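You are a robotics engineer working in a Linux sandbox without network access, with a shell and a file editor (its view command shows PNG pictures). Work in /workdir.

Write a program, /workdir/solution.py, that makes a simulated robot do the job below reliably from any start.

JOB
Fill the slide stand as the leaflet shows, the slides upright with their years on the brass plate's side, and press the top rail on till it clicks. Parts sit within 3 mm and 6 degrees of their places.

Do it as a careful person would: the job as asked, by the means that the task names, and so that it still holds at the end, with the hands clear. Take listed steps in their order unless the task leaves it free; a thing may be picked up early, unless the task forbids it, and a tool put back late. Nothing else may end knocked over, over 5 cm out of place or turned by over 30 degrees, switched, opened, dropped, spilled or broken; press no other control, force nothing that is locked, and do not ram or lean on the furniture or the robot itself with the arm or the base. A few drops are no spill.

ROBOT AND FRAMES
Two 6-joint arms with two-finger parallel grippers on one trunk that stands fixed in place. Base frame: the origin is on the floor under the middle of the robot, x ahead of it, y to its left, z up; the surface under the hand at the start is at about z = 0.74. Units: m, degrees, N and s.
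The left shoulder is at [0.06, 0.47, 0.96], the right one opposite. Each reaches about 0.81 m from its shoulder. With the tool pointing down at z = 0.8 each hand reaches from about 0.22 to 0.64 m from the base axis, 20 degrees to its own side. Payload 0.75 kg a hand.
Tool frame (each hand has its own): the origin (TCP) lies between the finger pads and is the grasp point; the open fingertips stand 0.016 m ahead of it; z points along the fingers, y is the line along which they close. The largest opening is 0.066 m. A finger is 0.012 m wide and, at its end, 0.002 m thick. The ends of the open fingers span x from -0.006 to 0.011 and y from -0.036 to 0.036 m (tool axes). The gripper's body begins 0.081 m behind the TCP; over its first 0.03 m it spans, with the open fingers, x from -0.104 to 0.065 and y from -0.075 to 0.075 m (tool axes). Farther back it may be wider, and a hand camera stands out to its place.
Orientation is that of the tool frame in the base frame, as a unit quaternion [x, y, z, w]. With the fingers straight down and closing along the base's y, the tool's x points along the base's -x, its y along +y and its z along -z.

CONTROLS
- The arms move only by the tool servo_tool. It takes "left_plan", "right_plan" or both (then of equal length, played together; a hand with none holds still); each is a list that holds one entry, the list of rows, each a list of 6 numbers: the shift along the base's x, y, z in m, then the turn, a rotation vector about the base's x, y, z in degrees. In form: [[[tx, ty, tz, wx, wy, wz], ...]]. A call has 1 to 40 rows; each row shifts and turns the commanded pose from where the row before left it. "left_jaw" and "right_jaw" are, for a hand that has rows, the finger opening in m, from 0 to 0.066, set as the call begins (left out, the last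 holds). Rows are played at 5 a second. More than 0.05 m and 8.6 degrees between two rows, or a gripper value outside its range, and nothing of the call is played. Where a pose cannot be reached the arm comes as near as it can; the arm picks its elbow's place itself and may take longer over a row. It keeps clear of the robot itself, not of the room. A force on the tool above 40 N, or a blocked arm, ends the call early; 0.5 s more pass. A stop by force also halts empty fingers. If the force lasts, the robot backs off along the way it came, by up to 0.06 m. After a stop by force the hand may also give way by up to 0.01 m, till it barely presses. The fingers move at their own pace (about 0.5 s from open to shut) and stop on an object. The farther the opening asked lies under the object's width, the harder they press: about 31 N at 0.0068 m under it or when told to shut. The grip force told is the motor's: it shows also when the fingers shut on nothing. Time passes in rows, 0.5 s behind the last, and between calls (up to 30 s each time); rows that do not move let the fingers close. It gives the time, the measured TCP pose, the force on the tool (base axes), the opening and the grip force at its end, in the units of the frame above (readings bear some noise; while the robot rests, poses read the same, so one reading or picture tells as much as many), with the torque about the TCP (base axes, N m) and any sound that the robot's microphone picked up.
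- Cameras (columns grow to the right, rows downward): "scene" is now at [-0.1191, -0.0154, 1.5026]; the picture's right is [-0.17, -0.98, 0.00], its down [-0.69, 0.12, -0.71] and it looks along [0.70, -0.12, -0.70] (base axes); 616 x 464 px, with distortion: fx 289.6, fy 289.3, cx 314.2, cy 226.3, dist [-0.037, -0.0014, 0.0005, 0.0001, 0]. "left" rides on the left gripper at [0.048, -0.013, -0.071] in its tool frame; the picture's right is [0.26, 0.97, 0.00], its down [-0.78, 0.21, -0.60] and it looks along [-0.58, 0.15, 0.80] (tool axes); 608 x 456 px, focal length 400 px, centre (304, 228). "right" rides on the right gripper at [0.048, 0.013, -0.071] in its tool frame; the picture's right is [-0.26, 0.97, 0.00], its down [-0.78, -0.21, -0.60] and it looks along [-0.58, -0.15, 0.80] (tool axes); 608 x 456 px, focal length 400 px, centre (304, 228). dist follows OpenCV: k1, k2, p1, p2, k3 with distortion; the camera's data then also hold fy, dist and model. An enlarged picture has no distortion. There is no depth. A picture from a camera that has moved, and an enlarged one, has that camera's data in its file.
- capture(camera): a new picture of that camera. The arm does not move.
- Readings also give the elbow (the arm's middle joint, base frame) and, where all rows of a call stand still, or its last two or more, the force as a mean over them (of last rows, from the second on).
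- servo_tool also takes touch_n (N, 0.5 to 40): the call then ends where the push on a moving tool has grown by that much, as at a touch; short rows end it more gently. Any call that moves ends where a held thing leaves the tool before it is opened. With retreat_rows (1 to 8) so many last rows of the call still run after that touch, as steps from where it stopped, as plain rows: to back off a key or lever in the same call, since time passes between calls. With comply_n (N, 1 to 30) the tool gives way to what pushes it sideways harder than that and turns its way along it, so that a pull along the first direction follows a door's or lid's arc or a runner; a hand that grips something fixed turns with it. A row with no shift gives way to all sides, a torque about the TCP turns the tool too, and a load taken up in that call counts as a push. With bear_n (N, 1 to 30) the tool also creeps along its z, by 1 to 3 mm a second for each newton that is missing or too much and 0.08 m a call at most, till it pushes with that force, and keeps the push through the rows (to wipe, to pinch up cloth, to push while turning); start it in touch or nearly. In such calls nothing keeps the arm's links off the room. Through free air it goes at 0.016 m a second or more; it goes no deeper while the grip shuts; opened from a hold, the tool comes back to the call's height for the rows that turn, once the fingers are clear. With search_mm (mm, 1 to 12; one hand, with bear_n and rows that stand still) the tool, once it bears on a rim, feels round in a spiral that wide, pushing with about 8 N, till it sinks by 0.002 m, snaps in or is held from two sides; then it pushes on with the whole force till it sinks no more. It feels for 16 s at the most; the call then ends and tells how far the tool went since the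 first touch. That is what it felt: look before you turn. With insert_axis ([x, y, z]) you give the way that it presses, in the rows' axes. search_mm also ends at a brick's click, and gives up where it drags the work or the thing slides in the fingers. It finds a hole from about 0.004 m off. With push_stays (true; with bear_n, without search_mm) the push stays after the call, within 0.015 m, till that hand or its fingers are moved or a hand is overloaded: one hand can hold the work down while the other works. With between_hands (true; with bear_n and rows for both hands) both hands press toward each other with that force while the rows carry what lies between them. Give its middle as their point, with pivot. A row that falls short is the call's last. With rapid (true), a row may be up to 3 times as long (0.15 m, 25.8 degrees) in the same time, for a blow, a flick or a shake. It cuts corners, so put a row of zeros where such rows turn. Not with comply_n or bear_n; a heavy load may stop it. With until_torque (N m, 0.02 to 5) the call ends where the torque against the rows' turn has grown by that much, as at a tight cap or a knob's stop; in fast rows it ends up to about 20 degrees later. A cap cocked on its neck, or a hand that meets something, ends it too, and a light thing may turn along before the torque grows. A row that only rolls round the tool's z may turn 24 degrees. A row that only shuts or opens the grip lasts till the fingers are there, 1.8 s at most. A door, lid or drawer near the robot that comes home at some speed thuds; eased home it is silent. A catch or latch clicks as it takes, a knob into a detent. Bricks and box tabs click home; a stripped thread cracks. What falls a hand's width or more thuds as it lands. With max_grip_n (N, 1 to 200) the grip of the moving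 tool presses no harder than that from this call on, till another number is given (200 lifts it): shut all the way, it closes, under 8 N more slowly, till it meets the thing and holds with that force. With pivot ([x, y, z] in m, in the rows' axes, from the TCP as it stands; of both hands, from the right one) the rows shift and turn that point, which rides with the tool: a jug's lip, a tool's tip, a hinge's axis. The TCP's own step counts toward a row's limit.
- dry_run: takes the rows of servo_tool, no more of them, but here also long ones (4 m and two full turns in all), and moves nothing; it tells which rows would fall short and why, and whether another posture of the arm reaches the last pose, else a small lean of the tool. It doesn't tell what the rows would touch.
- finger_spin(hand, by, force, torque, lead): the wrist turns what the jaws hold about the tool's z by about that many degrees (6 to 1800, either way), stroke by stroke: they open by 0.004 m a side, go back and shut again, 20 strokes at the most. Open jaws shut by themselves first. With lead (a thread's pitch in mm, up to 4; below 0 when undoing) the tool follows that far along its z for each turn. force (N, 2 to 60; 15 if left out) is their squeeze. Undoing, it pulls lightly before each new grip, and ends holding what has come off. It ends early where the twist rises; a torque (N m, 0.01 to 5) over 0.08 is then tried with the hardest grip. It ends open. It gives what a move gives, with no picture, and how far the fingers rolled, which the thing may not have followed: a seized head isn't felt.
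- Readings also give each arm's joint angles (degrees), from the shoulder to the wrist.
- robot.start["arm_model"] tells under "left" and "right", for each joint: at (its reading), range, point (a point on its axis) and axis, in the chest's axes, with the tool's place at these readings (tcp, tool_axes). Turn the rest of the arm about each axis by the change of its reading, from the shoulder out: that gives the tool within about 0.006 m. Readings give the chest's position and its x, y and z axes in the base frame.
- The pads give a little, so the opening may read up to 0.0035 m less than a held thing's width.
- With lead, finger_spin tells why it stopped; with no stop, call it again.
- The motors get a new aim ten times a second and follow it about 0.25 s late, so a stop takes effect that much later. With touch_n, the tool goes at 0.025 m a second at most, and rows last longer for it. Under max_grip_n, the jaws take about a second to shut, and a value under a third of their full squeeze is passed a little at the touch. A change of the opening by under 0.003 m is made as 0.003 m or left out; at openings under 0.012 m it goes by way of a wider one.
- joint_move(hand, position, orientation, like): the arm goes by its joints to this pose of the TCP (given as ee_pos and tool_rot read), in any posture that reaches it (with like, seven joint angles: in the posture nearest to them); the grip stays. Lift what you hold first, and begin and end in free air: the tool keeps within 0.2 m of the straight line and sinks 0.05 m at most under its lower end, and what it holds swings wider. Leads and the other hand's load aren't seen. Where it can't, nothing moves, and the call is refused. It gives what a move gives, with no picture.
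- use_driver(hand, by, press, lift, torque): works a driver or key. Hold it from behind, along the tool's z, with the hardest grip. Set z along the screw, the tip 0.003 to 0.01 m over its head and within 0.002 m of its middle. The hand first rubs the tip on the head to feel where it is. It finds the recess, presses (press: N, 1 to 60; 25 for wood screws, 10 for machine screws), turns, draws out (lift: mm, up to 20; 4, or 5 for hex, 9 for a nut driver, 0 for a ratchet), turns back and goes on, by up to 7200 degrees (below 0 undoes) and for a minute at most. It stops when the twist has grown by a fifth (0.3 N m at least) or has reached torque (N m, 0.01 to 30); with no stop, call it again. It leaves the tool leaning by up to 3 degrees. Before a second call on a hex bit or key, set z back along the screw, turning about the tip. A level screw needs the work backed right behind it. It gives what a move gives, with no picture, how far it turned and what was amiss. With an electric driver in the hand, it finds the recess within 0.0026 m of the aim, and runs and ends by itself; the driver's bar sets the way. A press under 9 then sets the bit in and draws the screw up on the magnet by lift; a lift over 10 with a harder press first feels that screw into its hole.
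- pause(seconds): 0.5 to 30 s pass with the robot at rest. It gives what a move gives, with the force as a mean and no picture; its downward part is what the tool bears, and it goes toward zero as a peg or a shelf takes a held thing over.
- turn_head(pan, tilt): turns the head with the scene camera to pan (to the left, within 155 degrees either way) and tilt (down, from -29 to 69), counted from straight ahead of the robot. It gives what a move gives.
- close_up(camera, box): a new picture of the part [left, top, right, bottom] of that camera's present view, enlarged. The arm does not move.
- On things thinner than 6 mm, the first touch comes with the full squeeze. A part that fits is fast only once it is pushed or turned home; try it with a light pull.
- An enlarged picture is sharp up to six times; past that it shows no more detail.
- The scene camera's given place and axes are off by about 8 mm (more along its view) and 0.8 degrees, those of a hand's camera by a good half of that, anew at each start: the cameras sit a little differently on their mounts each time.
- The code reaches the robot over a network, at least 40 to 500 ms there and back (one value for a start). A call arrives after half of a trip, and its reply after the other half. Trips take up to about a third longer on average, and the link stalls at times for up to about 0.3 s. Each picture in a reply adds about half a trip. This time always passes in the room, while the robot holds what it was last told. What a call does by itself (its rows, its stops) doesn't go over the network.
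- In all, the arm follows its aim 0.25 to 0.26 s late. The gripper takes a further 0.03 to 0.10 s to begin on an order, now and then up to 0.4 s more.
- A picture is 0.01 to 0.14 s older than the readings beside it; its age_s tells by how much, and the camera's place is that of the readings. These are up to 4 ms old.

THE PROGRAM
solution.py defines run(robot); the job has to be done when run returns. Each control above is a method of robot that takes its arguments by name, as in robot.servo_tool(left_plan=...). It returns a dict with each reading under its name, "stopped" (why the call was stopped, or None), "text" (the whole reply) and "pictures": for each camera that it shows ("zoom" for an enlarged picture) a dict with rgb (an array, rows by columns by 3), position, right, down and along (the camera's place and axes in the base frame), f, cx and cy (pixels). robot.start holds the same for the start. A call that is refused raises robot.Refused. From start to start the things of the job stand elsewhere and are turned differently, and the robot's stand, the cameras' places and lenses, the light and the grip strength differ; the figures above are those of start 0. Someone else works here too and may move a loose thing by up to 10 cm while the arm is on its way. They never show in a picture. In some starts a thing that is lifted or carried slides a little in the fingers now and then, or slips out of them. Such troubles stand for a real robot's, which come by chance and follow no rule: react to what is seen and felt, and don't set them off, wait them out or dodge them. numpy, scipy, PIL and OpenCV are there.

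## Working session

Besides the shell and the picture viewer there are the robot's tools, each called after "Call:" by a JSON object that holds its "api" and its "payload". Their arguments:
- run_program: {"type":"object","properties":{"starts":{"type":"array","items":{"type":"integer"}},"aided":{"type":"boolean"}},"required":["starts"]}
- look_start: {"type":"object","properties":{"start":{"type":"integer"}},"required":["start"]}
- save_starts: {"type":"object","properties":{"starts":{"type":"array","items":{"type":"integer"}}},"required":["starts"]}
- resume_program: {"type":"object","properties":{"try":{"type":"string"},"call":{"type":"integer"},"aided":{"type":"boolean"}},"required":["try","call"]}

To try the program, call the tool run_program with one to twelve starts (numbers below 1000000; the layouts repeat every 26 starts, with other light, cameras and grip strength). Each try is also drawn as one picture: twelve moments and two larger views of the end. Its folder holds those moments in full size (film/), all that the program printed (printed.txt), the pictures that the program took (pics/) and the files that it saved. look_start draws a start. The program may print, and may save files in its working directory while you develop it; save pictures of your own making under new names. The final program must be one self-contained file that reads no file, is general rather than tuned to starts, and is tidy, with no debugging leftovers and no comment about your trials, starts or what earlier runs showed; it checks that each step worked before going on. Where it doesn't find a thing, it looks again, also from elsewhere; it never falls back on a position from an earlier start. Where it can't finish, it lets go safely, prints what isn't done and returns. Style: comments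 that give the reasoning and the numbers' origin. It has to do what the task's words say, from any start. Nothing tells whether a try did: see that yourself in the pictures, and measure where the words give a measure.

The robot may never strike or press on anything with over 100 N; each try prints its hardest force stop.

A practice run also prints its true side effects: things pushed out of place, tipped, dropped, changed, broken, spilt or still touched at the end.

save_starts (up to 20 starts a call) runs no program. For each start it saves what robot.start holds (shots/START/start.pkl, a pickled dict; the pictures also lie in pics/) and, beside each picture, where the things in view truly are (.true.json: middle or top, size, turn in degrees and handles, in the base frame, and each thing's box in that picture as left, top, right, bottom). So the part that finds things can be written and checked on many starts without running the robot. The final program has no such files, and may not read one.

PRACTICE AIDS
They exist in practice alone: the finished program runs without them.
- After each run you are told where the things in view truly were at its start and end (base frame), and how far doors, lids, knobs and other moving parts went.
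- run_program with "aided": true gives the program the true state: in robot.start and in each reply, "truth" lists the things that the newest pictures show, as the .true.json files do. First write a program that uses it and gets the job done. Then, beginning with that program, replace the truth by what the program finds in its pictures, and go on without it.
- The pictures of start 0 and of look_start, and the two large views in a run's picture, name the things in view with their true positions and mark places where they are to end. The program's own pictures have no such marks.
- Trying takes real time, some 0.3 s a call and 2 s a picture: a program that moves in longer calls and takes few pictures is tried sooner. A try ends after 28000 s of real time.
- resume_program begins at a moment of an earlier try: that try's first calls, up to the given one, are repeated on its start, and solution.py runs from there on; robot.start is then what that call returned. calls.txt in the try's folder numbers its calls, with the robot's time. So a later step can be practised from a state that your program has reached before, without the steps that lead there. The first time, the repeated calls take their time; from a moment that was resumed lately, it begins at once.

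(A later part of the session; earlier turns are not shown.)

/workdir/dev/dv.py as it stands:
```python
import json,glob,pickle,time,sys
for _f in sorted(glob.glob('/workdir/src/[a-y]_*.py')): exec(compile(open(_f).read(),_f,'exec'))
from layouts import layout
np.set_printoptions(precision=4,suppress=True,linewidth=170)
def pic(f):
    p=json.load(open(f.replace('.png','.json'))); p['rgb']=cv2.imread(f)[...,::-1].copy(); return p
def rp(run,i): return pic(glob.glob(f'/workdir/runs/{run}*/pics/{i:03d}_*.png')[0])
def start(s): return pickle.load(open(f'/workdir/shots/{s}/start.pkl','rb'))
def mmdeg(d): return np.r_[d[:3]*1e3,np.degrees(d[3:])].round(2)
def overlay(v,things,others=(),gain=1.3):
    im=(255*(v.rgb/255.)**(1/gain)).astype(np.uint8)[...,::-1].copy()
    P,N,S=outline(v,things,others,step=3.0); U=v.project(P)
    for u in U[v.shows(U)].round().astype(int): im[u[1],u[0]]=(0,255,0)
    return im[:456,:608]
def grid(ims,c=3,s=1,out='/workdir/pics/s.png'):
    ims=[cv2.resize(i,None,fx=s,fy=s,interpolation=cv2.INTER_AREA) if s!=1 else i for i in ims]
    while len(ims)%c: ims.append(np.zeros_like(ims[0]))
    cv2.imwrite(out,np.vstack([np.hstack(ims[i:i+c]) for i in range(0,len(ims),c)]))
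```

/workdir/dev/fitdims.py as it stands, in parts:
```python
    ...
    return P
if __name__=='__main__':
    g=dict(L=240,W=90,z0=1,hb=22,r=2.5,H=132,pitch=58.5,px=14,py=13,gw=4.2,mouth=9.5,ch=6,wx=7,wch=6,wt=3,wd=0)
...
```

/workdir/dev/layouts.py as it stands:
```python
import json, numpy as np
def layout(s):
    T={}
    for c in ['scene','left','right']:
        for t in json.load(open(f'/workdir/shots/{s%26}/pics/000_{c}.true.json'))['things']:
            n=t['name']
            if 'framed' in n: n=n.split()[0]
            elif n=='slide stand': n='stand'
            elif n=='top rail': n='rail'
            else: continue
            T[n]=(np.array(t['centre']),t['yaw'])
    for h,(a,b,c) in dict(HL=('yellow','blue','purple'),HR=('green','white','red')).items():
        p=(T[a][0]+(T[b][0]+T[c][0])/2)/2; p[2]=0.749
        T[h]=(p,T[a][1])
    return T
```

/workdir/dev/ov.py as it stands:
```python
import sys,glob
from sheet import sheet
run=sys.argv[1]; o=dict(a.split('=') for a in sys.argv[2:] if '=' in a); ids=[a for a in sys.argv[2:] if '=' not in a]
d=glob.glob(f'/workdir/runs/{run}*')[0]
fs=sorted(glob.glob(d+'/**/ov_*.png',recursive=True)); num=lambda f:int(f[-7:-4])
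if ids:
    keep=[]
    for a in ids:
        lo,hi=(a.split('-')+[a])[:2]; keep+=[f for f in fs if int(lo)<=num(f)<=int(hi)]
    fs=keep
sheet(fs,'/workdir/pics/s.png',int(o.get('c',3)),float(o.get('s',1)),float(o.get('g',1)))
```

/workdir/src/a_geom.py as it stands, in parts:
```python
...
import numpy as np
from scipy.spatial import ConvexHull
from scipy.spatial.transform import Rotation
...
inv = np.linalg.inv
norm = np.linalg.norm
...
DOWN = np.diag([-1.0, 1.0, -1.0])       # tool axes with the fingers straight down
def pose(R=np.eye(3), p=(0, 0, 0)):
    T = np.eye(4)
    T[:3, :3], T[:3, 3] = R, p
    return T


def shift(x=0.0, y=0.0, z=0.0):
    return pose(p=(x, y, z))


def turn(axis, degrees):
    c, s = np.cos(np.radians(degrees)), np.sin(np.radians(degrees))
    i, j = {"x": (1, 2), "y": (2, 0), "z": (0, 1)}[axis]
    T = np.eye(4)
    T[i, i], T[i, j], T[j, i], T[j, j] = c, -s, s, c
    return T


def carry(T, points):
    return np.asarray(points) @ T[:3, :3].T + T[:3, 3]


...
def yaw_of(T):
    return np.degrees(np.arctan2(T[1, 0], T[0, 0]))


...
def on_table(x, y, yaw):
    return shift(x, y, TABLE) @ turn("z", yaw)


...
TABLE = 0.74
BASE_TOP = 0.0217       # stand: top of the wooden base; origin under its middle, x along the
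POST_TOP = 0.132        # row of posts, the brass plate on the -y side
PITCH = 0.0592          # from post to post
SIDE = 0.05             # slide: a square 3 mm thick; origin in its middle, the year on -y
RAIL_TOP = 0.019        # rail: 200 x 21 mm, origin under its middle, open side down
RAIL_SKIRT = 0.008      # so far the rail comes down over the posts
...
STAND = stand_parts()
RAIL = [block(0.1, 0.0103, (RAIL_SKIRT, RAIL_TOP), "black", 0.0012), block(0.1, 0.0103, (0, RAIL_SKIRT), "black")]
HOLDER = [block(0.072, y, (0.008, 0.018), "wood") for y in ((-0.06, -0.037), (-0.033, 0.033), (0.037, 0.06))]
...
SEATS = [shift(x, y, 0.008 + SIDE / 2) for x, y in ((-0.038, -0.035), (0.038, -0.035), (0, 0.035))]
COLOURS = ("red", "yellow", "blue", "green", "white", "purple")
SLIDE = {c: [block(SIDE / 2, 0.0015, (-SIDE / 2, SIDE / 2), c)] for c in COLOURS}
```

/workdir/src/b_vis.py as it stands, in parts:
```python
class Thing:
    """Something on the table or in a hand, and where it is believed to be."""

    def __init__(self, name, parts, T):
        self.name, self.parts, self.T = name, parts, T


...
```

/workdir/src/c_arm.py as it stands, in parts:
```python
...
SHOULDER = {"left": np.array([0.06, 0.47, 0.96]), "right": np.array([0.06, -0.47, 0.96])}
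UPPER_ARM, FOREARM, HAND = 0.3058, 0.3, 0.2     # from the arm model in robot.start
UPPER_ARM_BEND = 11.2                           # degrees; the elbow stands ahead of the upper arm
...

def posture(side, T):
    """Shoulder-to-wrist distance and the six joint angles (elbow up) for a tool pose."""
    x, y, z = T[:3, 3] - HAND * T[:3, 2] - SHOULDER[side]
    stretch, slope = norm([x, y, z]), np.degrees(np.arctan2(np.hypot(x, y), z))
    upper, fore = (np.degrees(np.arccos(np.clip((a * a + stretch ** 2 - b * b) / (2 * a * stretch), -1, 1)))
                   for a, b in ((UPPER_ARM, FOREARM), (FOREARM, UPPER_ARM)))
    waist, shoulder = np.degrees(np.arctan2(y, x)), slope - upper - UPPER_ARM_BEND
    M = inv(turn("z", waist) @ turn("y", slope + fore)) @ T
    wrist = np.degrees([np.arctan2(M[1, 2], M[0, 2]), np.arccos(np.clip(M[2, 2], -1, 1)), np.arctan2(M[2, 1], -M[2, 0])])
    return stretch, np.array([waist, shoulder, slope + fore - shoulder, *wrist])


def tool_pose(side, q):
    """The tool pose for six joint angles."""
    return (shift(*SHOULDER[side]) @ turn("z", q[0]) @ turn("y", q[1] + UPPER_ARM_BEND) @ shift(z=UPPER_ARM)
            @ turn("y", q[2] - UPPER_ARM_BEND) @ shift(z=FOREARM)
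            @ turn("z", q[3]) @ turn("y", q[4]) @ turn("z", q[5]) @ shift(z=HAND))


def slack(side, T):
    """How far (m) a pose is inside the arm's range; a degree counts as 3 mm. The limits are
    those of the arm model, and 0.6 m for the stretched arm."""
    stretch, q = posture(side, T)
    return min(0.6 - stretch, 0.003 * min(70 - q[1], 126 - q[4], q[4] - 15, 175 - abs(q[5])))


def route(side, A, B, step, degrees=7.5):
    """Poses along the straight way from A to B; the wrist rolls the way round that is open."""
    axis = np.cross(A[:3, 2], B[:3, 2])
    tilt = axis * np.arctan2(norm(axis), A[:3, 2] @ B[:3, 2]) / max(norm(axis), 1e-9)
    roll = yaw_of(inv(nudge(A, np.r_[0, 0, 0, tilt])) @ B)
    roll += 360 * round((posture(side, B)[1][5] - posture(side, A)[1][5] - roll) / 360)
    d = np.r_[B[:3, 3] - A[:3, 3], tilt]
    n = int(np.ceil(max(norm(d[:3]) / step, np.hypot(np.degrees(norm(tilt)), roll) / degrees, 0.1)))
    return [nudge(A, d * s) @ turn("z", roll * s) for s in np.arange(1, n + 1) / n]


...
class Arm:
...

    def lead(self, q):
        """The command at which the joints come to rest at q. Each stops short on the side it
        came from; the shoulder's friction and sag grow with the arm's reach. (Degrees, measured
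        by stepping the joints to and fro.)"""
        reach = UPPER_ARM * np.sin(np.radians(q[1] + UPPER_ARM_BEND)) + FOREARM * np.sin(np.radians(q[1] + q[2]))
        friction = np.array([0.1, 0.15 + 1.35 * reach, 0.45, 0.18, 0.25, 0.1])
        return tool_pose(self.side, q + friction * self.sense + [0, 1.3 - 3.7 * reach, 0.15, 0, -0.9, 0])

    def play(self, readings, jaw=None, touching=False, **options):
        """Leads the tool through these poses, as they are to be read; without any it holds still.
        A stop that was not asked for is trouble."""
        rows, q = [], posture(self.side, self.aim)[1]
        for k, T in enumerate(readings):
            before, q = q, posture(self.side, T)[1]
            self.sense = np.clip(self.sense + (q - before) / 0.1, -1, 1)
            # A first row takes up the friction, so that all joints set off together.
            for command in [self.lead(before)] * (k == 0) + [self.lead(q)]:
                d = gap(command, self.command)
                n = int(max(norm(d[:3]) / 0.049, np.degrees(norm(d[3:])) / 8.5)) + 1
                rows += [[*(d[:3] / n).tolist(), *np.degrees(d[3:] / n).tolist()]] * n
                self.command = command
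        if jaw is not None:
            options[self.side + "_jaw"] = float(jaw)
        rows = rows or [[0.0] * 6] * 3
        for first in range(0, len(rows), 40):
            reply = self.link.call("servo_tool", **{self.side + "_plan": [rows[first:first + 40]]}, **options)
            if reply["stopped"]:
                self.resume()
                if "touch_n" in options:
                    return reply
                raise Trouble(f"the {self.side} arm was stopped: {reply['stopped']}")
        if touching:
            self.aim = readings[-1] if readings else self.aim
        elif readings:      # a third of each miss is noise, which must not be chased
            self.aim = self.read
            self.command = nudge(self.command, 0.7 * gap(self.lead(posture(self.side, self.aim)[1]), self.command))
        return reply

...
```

Call:
{"api": "run_program", "payload": {"starts": [10], "aided": true}}

```text
start 10: the program ran to its end; ended at 78 s after 53 calls; force stops 0; side effects: none; picture: runs/009_start10/film.png
truly, at the start (base frame, m): slide stand middle [0.381, -0.19, 0.806], turned 83.0 degrees; red framed slide middle [0.484, -0.312, 0.773], turned -90.0 degrees; yellow framed slide middle [0.557, 0.28, 0.773], turned -53.0 degrees; blue framed slide middle [0.478, 0.268, 0.773], turned -53.0 degrees; green framed slide middle [0.554, -0.274, 0.773], turned -90.0 degrees; white framed slide middle [0.484, -0.236, 0.773], turned -90.0 degrees; purple framed slide middle [0.524, 0.207, 0.773], turned -53.0 degrees; top rail middle [0.63, -0.221, 0.749], turned -75.0 degrees; slide holder middle [0.519, -0.274, 0.749], turned -90.0 degrees; slide holder middle [0.529, 0.259, 0.749], turned -53.0 degrees
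truly, at the end (base frame, m): slide stand middle [0.334, -0.003, 0.806], turned -89.0 degrees; yellow framed slide middle [0.557, 0.28, 0.773], turned -53.0 degrees; blue framed slide middle [0.478, 0.268, 0.773], turned -53.0 degrees; white framed slide middle [0.484, -0.236, 0.773], turned -90.0 degrees; purple framed slide middle [0.524, 0.207, 0.773], turned -53.0 degrees; top rail middle [0.63, -0.221, 0.749], turned -75.0 degrees; slide holder middle [0.529, 0.259, 0.749], turned -53.0 degrees; slide holder middle [0.519, -0.274, 0.749], turned -90.0 degrees
.7 -1.1  0.3  2.5] F [-9.5, -11.7, -0.1] w 0.0137 30.6
   truth stand [0.357, -0.117, 0.806] 43.0 0
   want [ 0.3596 -0.1167  0.742 ] 39.523809523809526
21 drag t 31.0 true [ 0.3195 -0.1005  0.8587] read-cmd [-0.6 -4.5  0.4 -1.4 -0.1  2.5] F [-6.6, -13.0, 0.9] w 0.014 31.6
   truth stand [0.345, -0.086, 0.806] 26.0 0
   want [ 0.3464 -0.0876  0.742 ] 19.761904761904763
23 drag t 33.5 true [ 0.3031 -0.0644  0.859 ] read-cmd [ 2.1 -6.   0.4 -1.6 -0.1  2.5] F [-6.7, -14.0, -0.3] w 0.0144 30.9
   truth stand [0.332, -0.058, 0.806] 9.0 0
   want [ 0.33  -0.06   0.742] -4.002066215035593e-16
26 open t 36.9 true [ 0.3028 -0.0633  0.8569] read-cmd [ 2.6 -3.5  3.  -1.5  0.  -0.1] F [-3.7, -7.3, 2.6] w 0.0454 0.2
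   truth stand [0.332, -0.058, 0.806] 9.0 0
post (np.float64(0.48549615549583647), array([59.0228, 30.8273, 84.6734,  0.    , 64.4994, 50.0228])) (np.float64(0.5745517905289305), array([ 61.5155,  50.6788,  48.1676,   0.    ,  81.1537, 151.5155]))
hi (0.73, 260, array([-1.5, -0.9, -1. , -0. , -0.7, -0. ]))
lo [-1.2  0.4 -0.4 -0.2  0.2 -0.1] (0.74, 292, array([ 0.3, -0.1,  0.8, -0.1,  0. , -0.1]))
[-0.2 -0.3 -0.2  0.3 -0.3  0.1]
37 grip t 56.2 true [ 0.3046 -0.0617  0.8582] read-cmd [-0.9 -3.1  1.4 -0.7  0.3 -0.1] F [1.9, 2.9, 7.4] w 0.0118 31.1
   truth stand [0.332, -0.058, 0.806] 9.0 0
39 lift t 58.1 true [ 0.302  -0.0646  0.8596] read-cmd [ -4.8  -8.1 -22.7  -3.    1.8   0.2] F [1.2, 1.1, -17.4] w 0.0118 31.0
   truth stand [0.33, -0.062, 0.808] 9.0 1
41 drag t 61.1 true [ 0.3071 -0.0371  0.8629] read-cmd [-5.6 -3.4 -6.2 -1.2  0.7  1.8] F [-7.4, -13.2, -6.0] w 0.0119 31.2
   truth stand [0.333, -0.045, 0.809] -17.0 2
   want [ 0.338 -0.046  0.752] -18.720000000000002
43 drag t 63.8 true [ 0.3161 -0.0178  0.8625] read-cmd [-2.5 -5.7 -7.  -1.6  0.4  0.6] F [-8.2, -16.2, -7.7] w 0.0119 30.8
   truth stand [0.337, -0.035, 0.809] -42.0 2
   want [ 0.3382 -0.0342  0.752 ] -42.480000000000004
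45 drag t 66.5 true [0.3249 0.0028 0.8618] read-cmd [ 0.6 -6.9 -8.2 -2.2  0.5  0.8] F [-7.5, -16.7, -6.1] w 0.0118 31.3
   truth stand [0.337, -0.021, 0.809] -65.0 1
   want [ 0.3351 -0.0192  0.752 ] -66.24
47 drag t 69.3 true [0.3348 0.0224 0.8604] read-cmd [  4.6  -8.9 -10.1  -2.6   0.5   0.5] F [-11.2, -24.1, -7.8] w 0.0118 30.8
   truth stand [0.334, -0.004, 0.807] -89.0 1
   want [ 0.33  -0.     0.752] -90.0
50 open t 73.7 true [0.3324 0.0245 0.8589] read-cmd [ 3.2 -5.   5.1 -2.   0.2  0.6] F [1.4, 2.3, -0.3] w 0.0448 0.0
   truth stand [0.334, -0.003, 0.806] -89.0 0
```

```bash
cd /workdir/dev; head -16 ../runs/009_start10/printed.txt; python3 ov.py 009 c=2
```

```text
mount True
mount True
post (np.float64(0.4174862190275153), array([ 38.0947,  19.3606, 104.08  ,   0.    ,  56.5594,  45.0947])) (np.float64(0.4835909014859564), array([ 59.4927,  30.485 ,  85.2739,  -0.    ,  64.2412, 149.4927]))
hi (0.9, 310, array([-1.7, -1.3,  0.8,  1.3,  0.2,  1. ]))
lo [ 0.7  0.3  1.6  0.1  0.  -0. ] (0.85, 329, array([ 0.4,  0.4, -0.2, -0.2, -0. , -0.1]))
[ 0.7  0.5  0.3  0.3 -0.3  0.2]
13 grip t 21.4 true [ 0.3783 -0.2196  0.8579] read-cmd [-3.  -1.3 -3.9 -0.8  1.   0.2] F [3.6, 3.2, -2.6] w 0.0134 31.1
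   truth stand [0.381, -0.19, 0.806] 82.0 0
15 lift t 23.1 true [ 0.378  -0.2202  0.8584] read-cmd [-5.3 -3.5 -9.2 -1.4  1.6  0.2] F [0.8, 1.1, -6.8] w 0.0134 31.3
   truth stand [0.38, -0.191, 0.806] 83.0 0
17 drag t 25.9 true [ 0.3543 -0.1763  0.8584] read-cmd [-4.  -5.   0.4 -1.   0.4  1.5] F [-12.5, -12.2, -0.8] w 0.0136 31.0
   truth stand [0.367, -0.15, 0.806] 61.0 0
   want [ 0.3702 -0.1481  0.742 ] 59.28571428571429
19 drag t 28.4 true [ 0.3367 -0.1386  0.8588] read-cmd [-2.5 -4.9  0.7 -1.1  0.3  2.5] F [-9.5, -11.7, -0.1] w 0.0137 30.6
   truth stand [0.357, -0.117, 0.806] 43.0 0
   want [ 0.3596 -0.1167  0.742 ] 39.523809523809526
```

View /workdir/runs/009_start10/film.png

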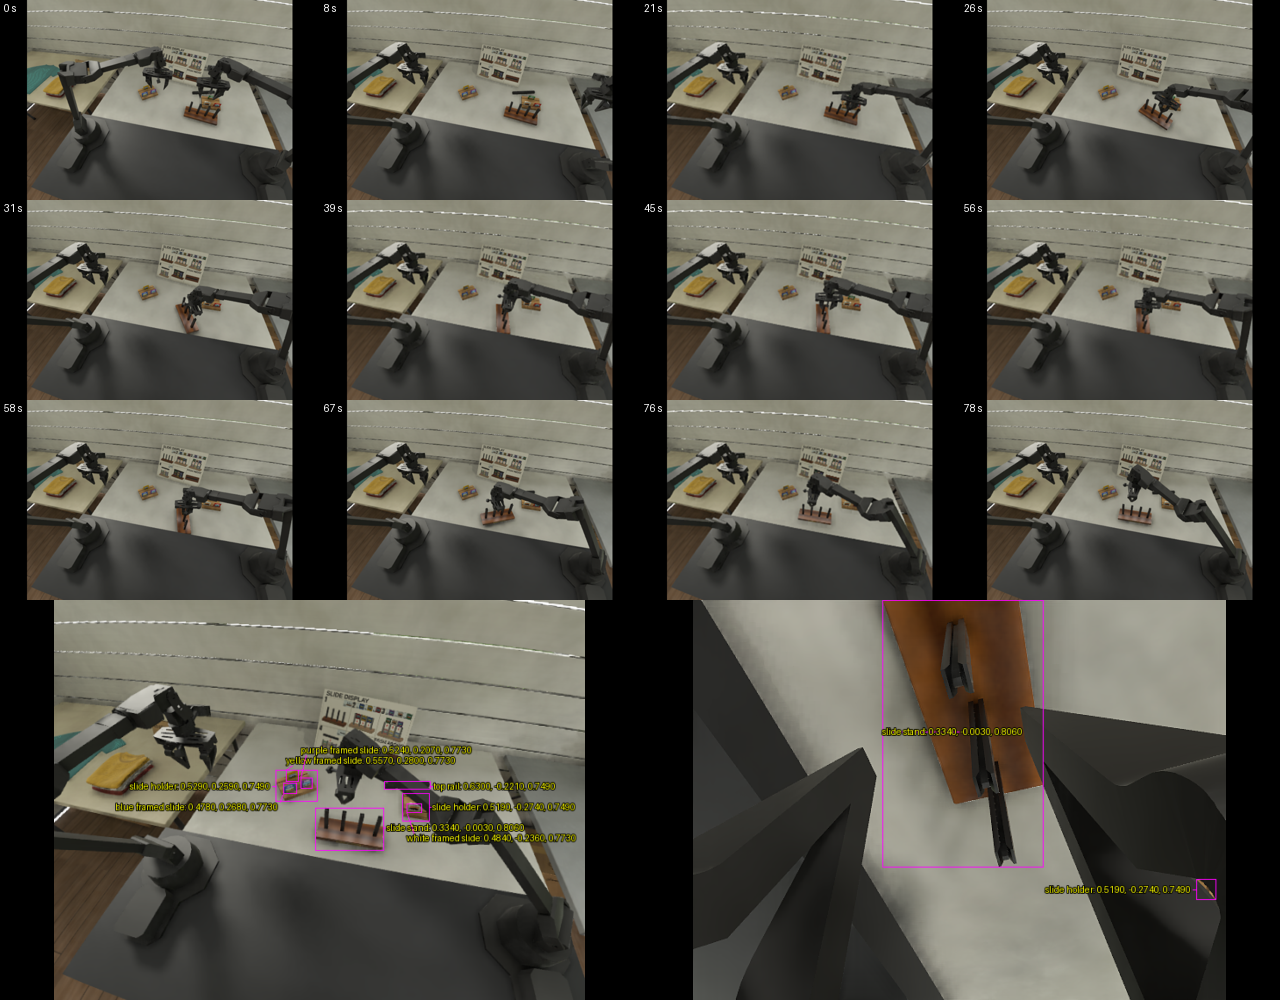

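```bash
cd /workdir; python3 - <<'E'
s=open('src/a_geom.py').read()
s=s.replace('''    return shift(x, y, TABLE) @ turn("z", yaw)
''','''    """The pose of something that lies on the table; arrays give an array of poses."""
    x, y, yaw = np.broadcast_arrays(x, y, np.radians(yaw))
    T = np.tile(shift(z=TABLE), x.shape + (1, 1))
    T[..., 0, 0], T[..., 0, 1], T[..., 0, 3] = np.cos(yaw), -np.sin(yaw), x
    T[..., 1, 0], T[..., 1, 1], T[..., 1, 3] = np.sin(yaw), np.cos(yaw), y
    return T


def flattened(T):
    return on_table(T[0, 3], T[1, 3], yaw_of(T))
''')
s=s.replace("np.arctan2(T[1, 0], T[0, 0])","np.arctan2(T[..., 1, 0], T[..., 0, 0])")
s=s.replace("from scipy.spatial import ConvexHull","from scipy.ndimage import uniform_filter1d\nfrom scipy.sparse import coo_matrix\nfrom scipy.sparse.csgraph import dijkstra\nfrom scipy.spatial import ConvexHull")
open('src/a_geom.py','w').write(s)
s=open('src/c_arm.py').read()
a=s.index('def posture('); b=s.index('def tool_pose(')
s=s[:a]+'''def posture(side, T):
    """Shoulder-to-wrist distance and the six joint angles (elbow up) for tool poses."""
    wrist = T[..., :3, 3] - HAND * T[..., :3, 2] - SHOULDER[side]
    stretch, (x, y, z) = norm(wrist, axis=-1), np.moveaxis(wrist, -1, 0)
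    waist, slope = np.arctan2(y, x), np.arctan2(np.hypot(x, y), z)
    upper, fore = (np.arccos(np.clip((a * a + stretch ** 2 - b * b) / (2 * a * stretch), -1, 1))
                   for a, b in ((UPPER_ARM, FOREARM), (FOREARM, UPPER_ARM)))
    shoulder, pitch = slope - upper - np.radians(UPPER_ARM_BEND), slope + fore
    along = np.stack([np.cos(waist) * np.sin(pitch), np.sin(waist) * np.sin(pitch), np.cos(pitch)], -1)
    across = np.stack([-np.sin(waist), np.cos(waist), 0 * waist], -1)
    M = np.stack([np.cross(across, along), across, along], -2) @ T[..., :3, :3]     # tool in forearm axes
    return stretch, np.degrees([waist, shoulder, pitch - shoulder, np.arctan2(M[..., 1, 2], M[..., 0, 2]),
                                np.arccos(np.clip(M[..., 2, 2], -1, 1)), np.arctan2(M[..., 2, 1], -M[..., 2, 0])])


'''+s[b:]
s=s.replace("return min(0.6 - stretch, 0.003 * min(70 - q[1], 126 - q[4], q[4] - 15, 175 - abs(q[5])))",
"degrees = np.min([70 - q[1], 160 - q[2], 100 - abs(q[3]), 126 - q[4], q[4] - 15, 175 - abs(q[5])], axis=0)\n    return np.minimum(0.6 - stretch, 0.003 * degrees)")
s=s.replace('''def route(side''','''def drawn_in(side, T):
    """T, shifted towards the shoulder as far as needed to keep the arm from stretching out."""
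    wrist = T[:3, 3] - HAND * T[:3, 2] - SHOULDER[side]
    excess = max(1 - np.sqrt(0.592 ** 2 - wrist[2] ** 2) / norm(wrist[:2]), 0)
    return shift(*-excess * wrist[:2]) @ T


def route(side''')
s=s.replace("            before, q = q, posture(self.side, T)[1]\n","            before, q = q, posture(self.side, drawn_in(self.side, T))[1]\n")
s=s.replace('''    def lead(self, q):''','''    def slack(self, T):
        """As slack(), for true poses that lie close together."""
        error = self.error(np.reshape(T, (-1, 4, 4))[0])
        read = np.array(T)
        read[..., :3, :3] = Rotation.from_rotvec(-error[3:]).as_matrix() @ read[..., :3, :3]
        read[..., :3, 3] -= error[:3]
        return slack(self.side, read)

    def lead(self, q):''')
open('src/c_arm.py','w').write(s)
s=open('src/b_vis.py').read()
s=s.replace('''    def __init__(self, name, parts, T):
        self.name, self.parts, self.T = name, parts, T
''','''    def __init__(self, name, parts, T, bulk=()):
        self.name, self.parts, self.T = name, parts, T
        self.bulk = bulk        # boxes to keep the hands out of: half length, half width, height
''')
open('src/b_vis.py','w').write(s)
E
cat > src/d_plan.py <<'E'


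# --------------------------------------------------------------------------------------
# Grips (the tool's pose in the frame of the thing), and ways across the table
# --------------------------------------------------------------------------------------
STAND_BULK = [(0.12, 0.045, BASE_TOP), (0.1, 0.011, POST_TOP + RAIL_TOP - RAIL_SKIRT)]
RAIL_BULK = [(0.1, 0.011, RAIL_TOP)]
HOLDER_BULK = [(0.072, 0.06, 0.018), (0.064, 0.037, 0.008 + SIDE)]
# The underside of the gripper's body, as the task gives it.
BODY = np.array([(x, y, -0.081) for x in np.linspace(-0.104, 0.065, 7) for y in np.linspace(-0.075, 0.075, 7)])
# The free table top: its front edge is at x = 0.19, and the leaflet stands behind x = 0.75.
ROOM = np.array([[0.2, -0.52], [0.74, 0.52]])


def slide_grip(tilt):
    """A slide is taken by its side edges, 14 mm deep, with the camera on the year's side. From
    there the camera sees both the slide and the posts. Tilting towards that side adds reach."""
    return shift(z=SIDE / 2 - 0.0085) @ turn("x", tilt) @ turn("z", 90) @ pose(DOWN) @ shift(-0.003, 0, -0.011)


def top_grip(x, z, spin, tilt, roll=0):
    """A grip from above with the pads' middle at (x, 0, z). At spin 0 and 180 the jaws close
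    across the thing; tilt turns about the line of closing, roll turns that line out of level."""
    return (shift(x, 0, z) @ turn("x", roll) @ turn("z", spin) @ pose(DOWN) @ turn("y", tilt)
            @ shift(-0.003, 0, -0.011))


def body_clearance(T, things):
    """How far the gripper's body keeps from the table and from things, for tool poses T."""
    points = BODY @ np.swapaxes(T[..., :3, :3], -1, -2) + T[..., None, :3, 3]
    least = points[..., 2].min(-1) - TABLE
    for thing in things:
        local = carry(inv(thing.T), points)
        local[..., :2] = np.abs(local[..., :2])
        for box in thing.bulk:
            least = np.minimum(least, (local - box).max(-1).min(-1))
    return least


class Floor:
    """All the ways in which one thing can lie on the table, in steps of 15 mm and 7.5 degrees,
    how much room it has in each, and the cheapest way to slide it there."""

    PIXEL = 0.002

    def __init__(self, thing, obstacles):
        self.thing = thing
        x, y = (thing.T[i, 3] + 0.015 * np.arange(*np.round((ROOM[:, i] - thing.T[i, 3]) / 0.015)) for i in (0, 1))
        self.places = np.stack(np.meshgrid(x, y, yaw_of(thing.T) + 7.5 * np.arange(48), indexing="ij"), -1)
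        self.poses = on_table(*np.moveaxis(self.places, -1, 0))
        self.room = self.room_among([(o, o.T) for o in obstacles])
        # A step costs its length, times a factor that grows steeply near other things.
        index = np.arange(self.room.size).reshape(self.room.shape)
        toll = 1 + (0.02 / (self.room.ravel() + 0.001)) ** 2
        start = index[np.abs(x - thing.T[0, 3]).argmin(), np.abs(y - thing.T[1, 3]).argmin(), 0]
        passable = (self.room > 0.001) | (index == start)
        passable[[0, -1]] = passable[:, [0, -1]] = False
        edges = []
        for step in list(itertools.product((-1, 0, 1), repeat=3))[:13]:
            both = passable & np.roll(passable, step, (0, 1, 2))
            a, b = index[both], np.roll(index, step, (0, 1, 2))[both]
            edges.append((norm(np.multiply(step, [0.015, 0.015, 0.011])) * (toll[a] + toll[b]) / 2, a, b))
        cost, a, b = map(np.concatenate, zip(*edges))
        graph = coo_matrix((cost, (a, b)), shape=(index.size,) * 2)
        cost, self.previous = dijkstra(graph, False, start, return_predecessors=True)
        self.cost = cost.reshape(index.shape)

    def room_among(self, placed):
        """Per pose, the gap between this thing's rim and other (thing, pose)s or the table's."""
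        free = np.zeros(((ROOM[1] - ROOM[0]) / self.PIXEL).astype(int)[::-1], np.uint8)
        free[1:-1, 1:-1] = 1
        for other, T in placed:
            corners = carry(T, np.array([(1, 1, 0), (1, -1, 0), (-1, -1, 0), (-1, 1, 0)]) * other.bulk[0])
            cv2.fillConvexPoly(free, ((corners[:, :2] - ROOM[0]) / self.PIXEL).round().astype(np.int32), 0)
        distance = cv2.distanceTransform(free, cv2.DIST_L2, 5) * self.PIXEL
        a, b, _ = self.thing.bulk[0]
        rim = [(x, y) for x in np.linspace(-a, a, 17) for y in np.linspace(-b, b, 2 + int(b / 0.009))
               if abs(x) == a or abs(y) == b]
        room = np.inf
        for point in rim:
            place = self.poses[..., :2, :2] @ point + self.poses[..., :2, 3]
            i, j = np.moveaxis(((place - ROOM[0]) / self.PIXEL).round().astype(int), -1, 0)
            room = np.minimum(room, distance[j.clip(0, len(free) - 1), i.clip(0, free.shape[1] - 1)])
        return room

    def way(self, penalty, within=np.inf):
        """The poses on the way to the place where cost and penalty are least, or None. The
        penalty is a function of poses, and is asked only for places the thing can get to."""
        total = self.cost.copy()
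        open_to_it = np.isfinite(total) & within if np.ndim(within) else np.isfinite(total)
        total[~open_to_it] = np.inf
        total[open_to_it] += penalty(self.poses[open_to_it])
        if not np.isfinite(total.min()):
            return None
        nodes = [total.argmin()]
        while self.previous[nodes[-1]] >= 0:
            nodes.append(self.previous[nodes[-1]])
        places = self.places.reshape(-1, 3)[nodes[::-1]]
        places[:, 2] = np.degrees(np.unwrap(np.radians(places[:, 2])))
        places[1:-1] = uniform_filter1d(places, 3, axis=0)[1:-1]
        return on_table(*places.T)
E
cat > dev/t3.py <<'E'
from dv import *
HOLD={'left':('blue','purple','yellow'),'right':('white','red','green')}
SLOT={c:shift(PITCH*(i%3-1),0,BASE_TOP+SIDE*(i//3+.5)) for i,c in enumerate(COLOURS)}
def world(s):
    L=layout(s); W={}
    W['stand']=Thing('stand',STAND,on_table(*L['stand'][0][:2],L['stand'][1]),STAND_BULK)
    W['rail']=Thing('rail',RAIL,on_table(*L['rail'][0][:2],L['rail'][1]),RAIL_BULK)
    for h,k in (('left','HL'),('right','HR')):
        W[h]=Thing(h,HOLDER,on_table(*L[k][0][:2],L[k][1]),HOLDER_BULK)
        for c,S in zip(HOLD[h],SEATS): W[c]=Thing(c,SLIDE[c],W[h].T@S)
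    return W
def draw(im,th,T,col,w=1):
    c=carry(T,np.array([(1,1,0),(1,-1,0),(-1,-1,0),(-1,1,0)])*th.bulk[0]); u=np.c_[(0.55-c[:,1])*250,(0.78-c[:,0])*250].astype(np.int32)
    cv2.polylines(im,[u],True,col,w)
if __name__=='__main__':
  ims=[]
  for s in range(26):
    W=world(s); t=time.time(); F=Floor(W['stand'],[W['left'],W['right']]); t=time.time()-t
    def ease(P):
        out=[]
        for h in HOLD:
            for c in HOLD[h]:
                best=-1
                for b in (0,10,20,30,40):
                    G=slide_grip(b); at=min(slack(h,W[c].T@G),slack(h,shift(z=.03)@W[c].T@G))
                    T=P@shift(SLOT[c][0,3],0,POST_TOP+SIDE/2+.02)@G
                    cl=body_clearance(inv(P)@W[c].T@G,[Thing('s',STAND,np.eye(4),STAND_BULK)]) if 0 else 1
                    best=np.maximum(best,np.minimum(slack(h,T),at+0.015))
                out.append(best)
        return np.min(out,0)
    near=(F.places[...,0]<0.45)&(abs(F.places[...,1])<0.15)&(F.room>0.012)
    P=F.way(lambda P:np.where(ease(P)>0.0,40*np.maximum(0.035-ease(P),0),np.inf),near)
    im=np.full((170,275,3),255,np.uint8)
    for k in('left','right','rail'): draw(im,W[k],W[k].T,(0,0,0),2)
    if P is not None:
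        for T in P[::2]: draw(im,W['stand'],T,(200,150,100))
        draw(im,W['stand'],P[-1],(0,0,255),2)
        print(s,round(t,1),len(P),P[-1][:2,3],round(yaw_of(P[-1])),'ease',ease(P[-1]).round(3))
    else: print(s,None)
    cv2.putText(im,str(s),(3,14),0,.5,(0,0,0)); ims.append(im)
  grid(ims,7)
E
cd dev; python3 t3.py
```

```text
0 0.9 20 [0.303 0.057] -70 ease 0.037
1 0.9 13 [0.362 0.054] 17 ease 0.036
2 0.9 10 [0.338 0.089] -51 ease 0.038
3 0.9 10 [ 0.296 -0.007] 71 ease 0.038
4 0.9 12 [0.388 0.119] -18 ease 0.037
5 0.9 14 [0.354 0.1  ] 8 ease 0.037
6 0.9 14 [0.381 0.122] -30 ease 0.037
7 0.9 19 [0.336 0.053] -2 ease 0.035
8 0.8 14 [0.38  0.078] 12 ease 0.036
9 0.7 17 [ 0.37  -0.069] 168 ease 0.037
10 0.7 13 [ 0.291 -0.01 ] 90 ease 0.037
11 0.7 14 [0.343 0.048] 8 ease 0.035
12 0.7 7 [0.289 0.006] 92 ease 0.038
13 0.8 8 [0.376 0.114] -32 ease 0.037
14 0.8 20 [ 0.359 -0.085] 162 ease 0.035
15 0.8 16 [ 0.304 -0.002] 77 ease 0.039
16 0.8 8 [0.314 0.   ] 120 ease 0.036
17 0.8 17 [ 0.339 -0.058] -180 ease 0.035
18 0.8 15 [ 0.353 -0.059] 162 ease 0.038
19 1.3 11 [ 0.383 -0.121] -154 ease 0.039
20 0.9 13 [0.359 0.074] -3 ease 0.035
21 1.0 6 [0.356 0.06 ] 8 ease 0.036
22 1.0 13 [ 0.385 -0.122] -151 ease 0.037
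23 0.9 21 [ 0.307 -0.004] 68 ease 0.037
24 0.9 9 [0.371 0.102] -13 ease 0.04
25 0.9 11 [0.315 0.002] 117 ease 0.035
```

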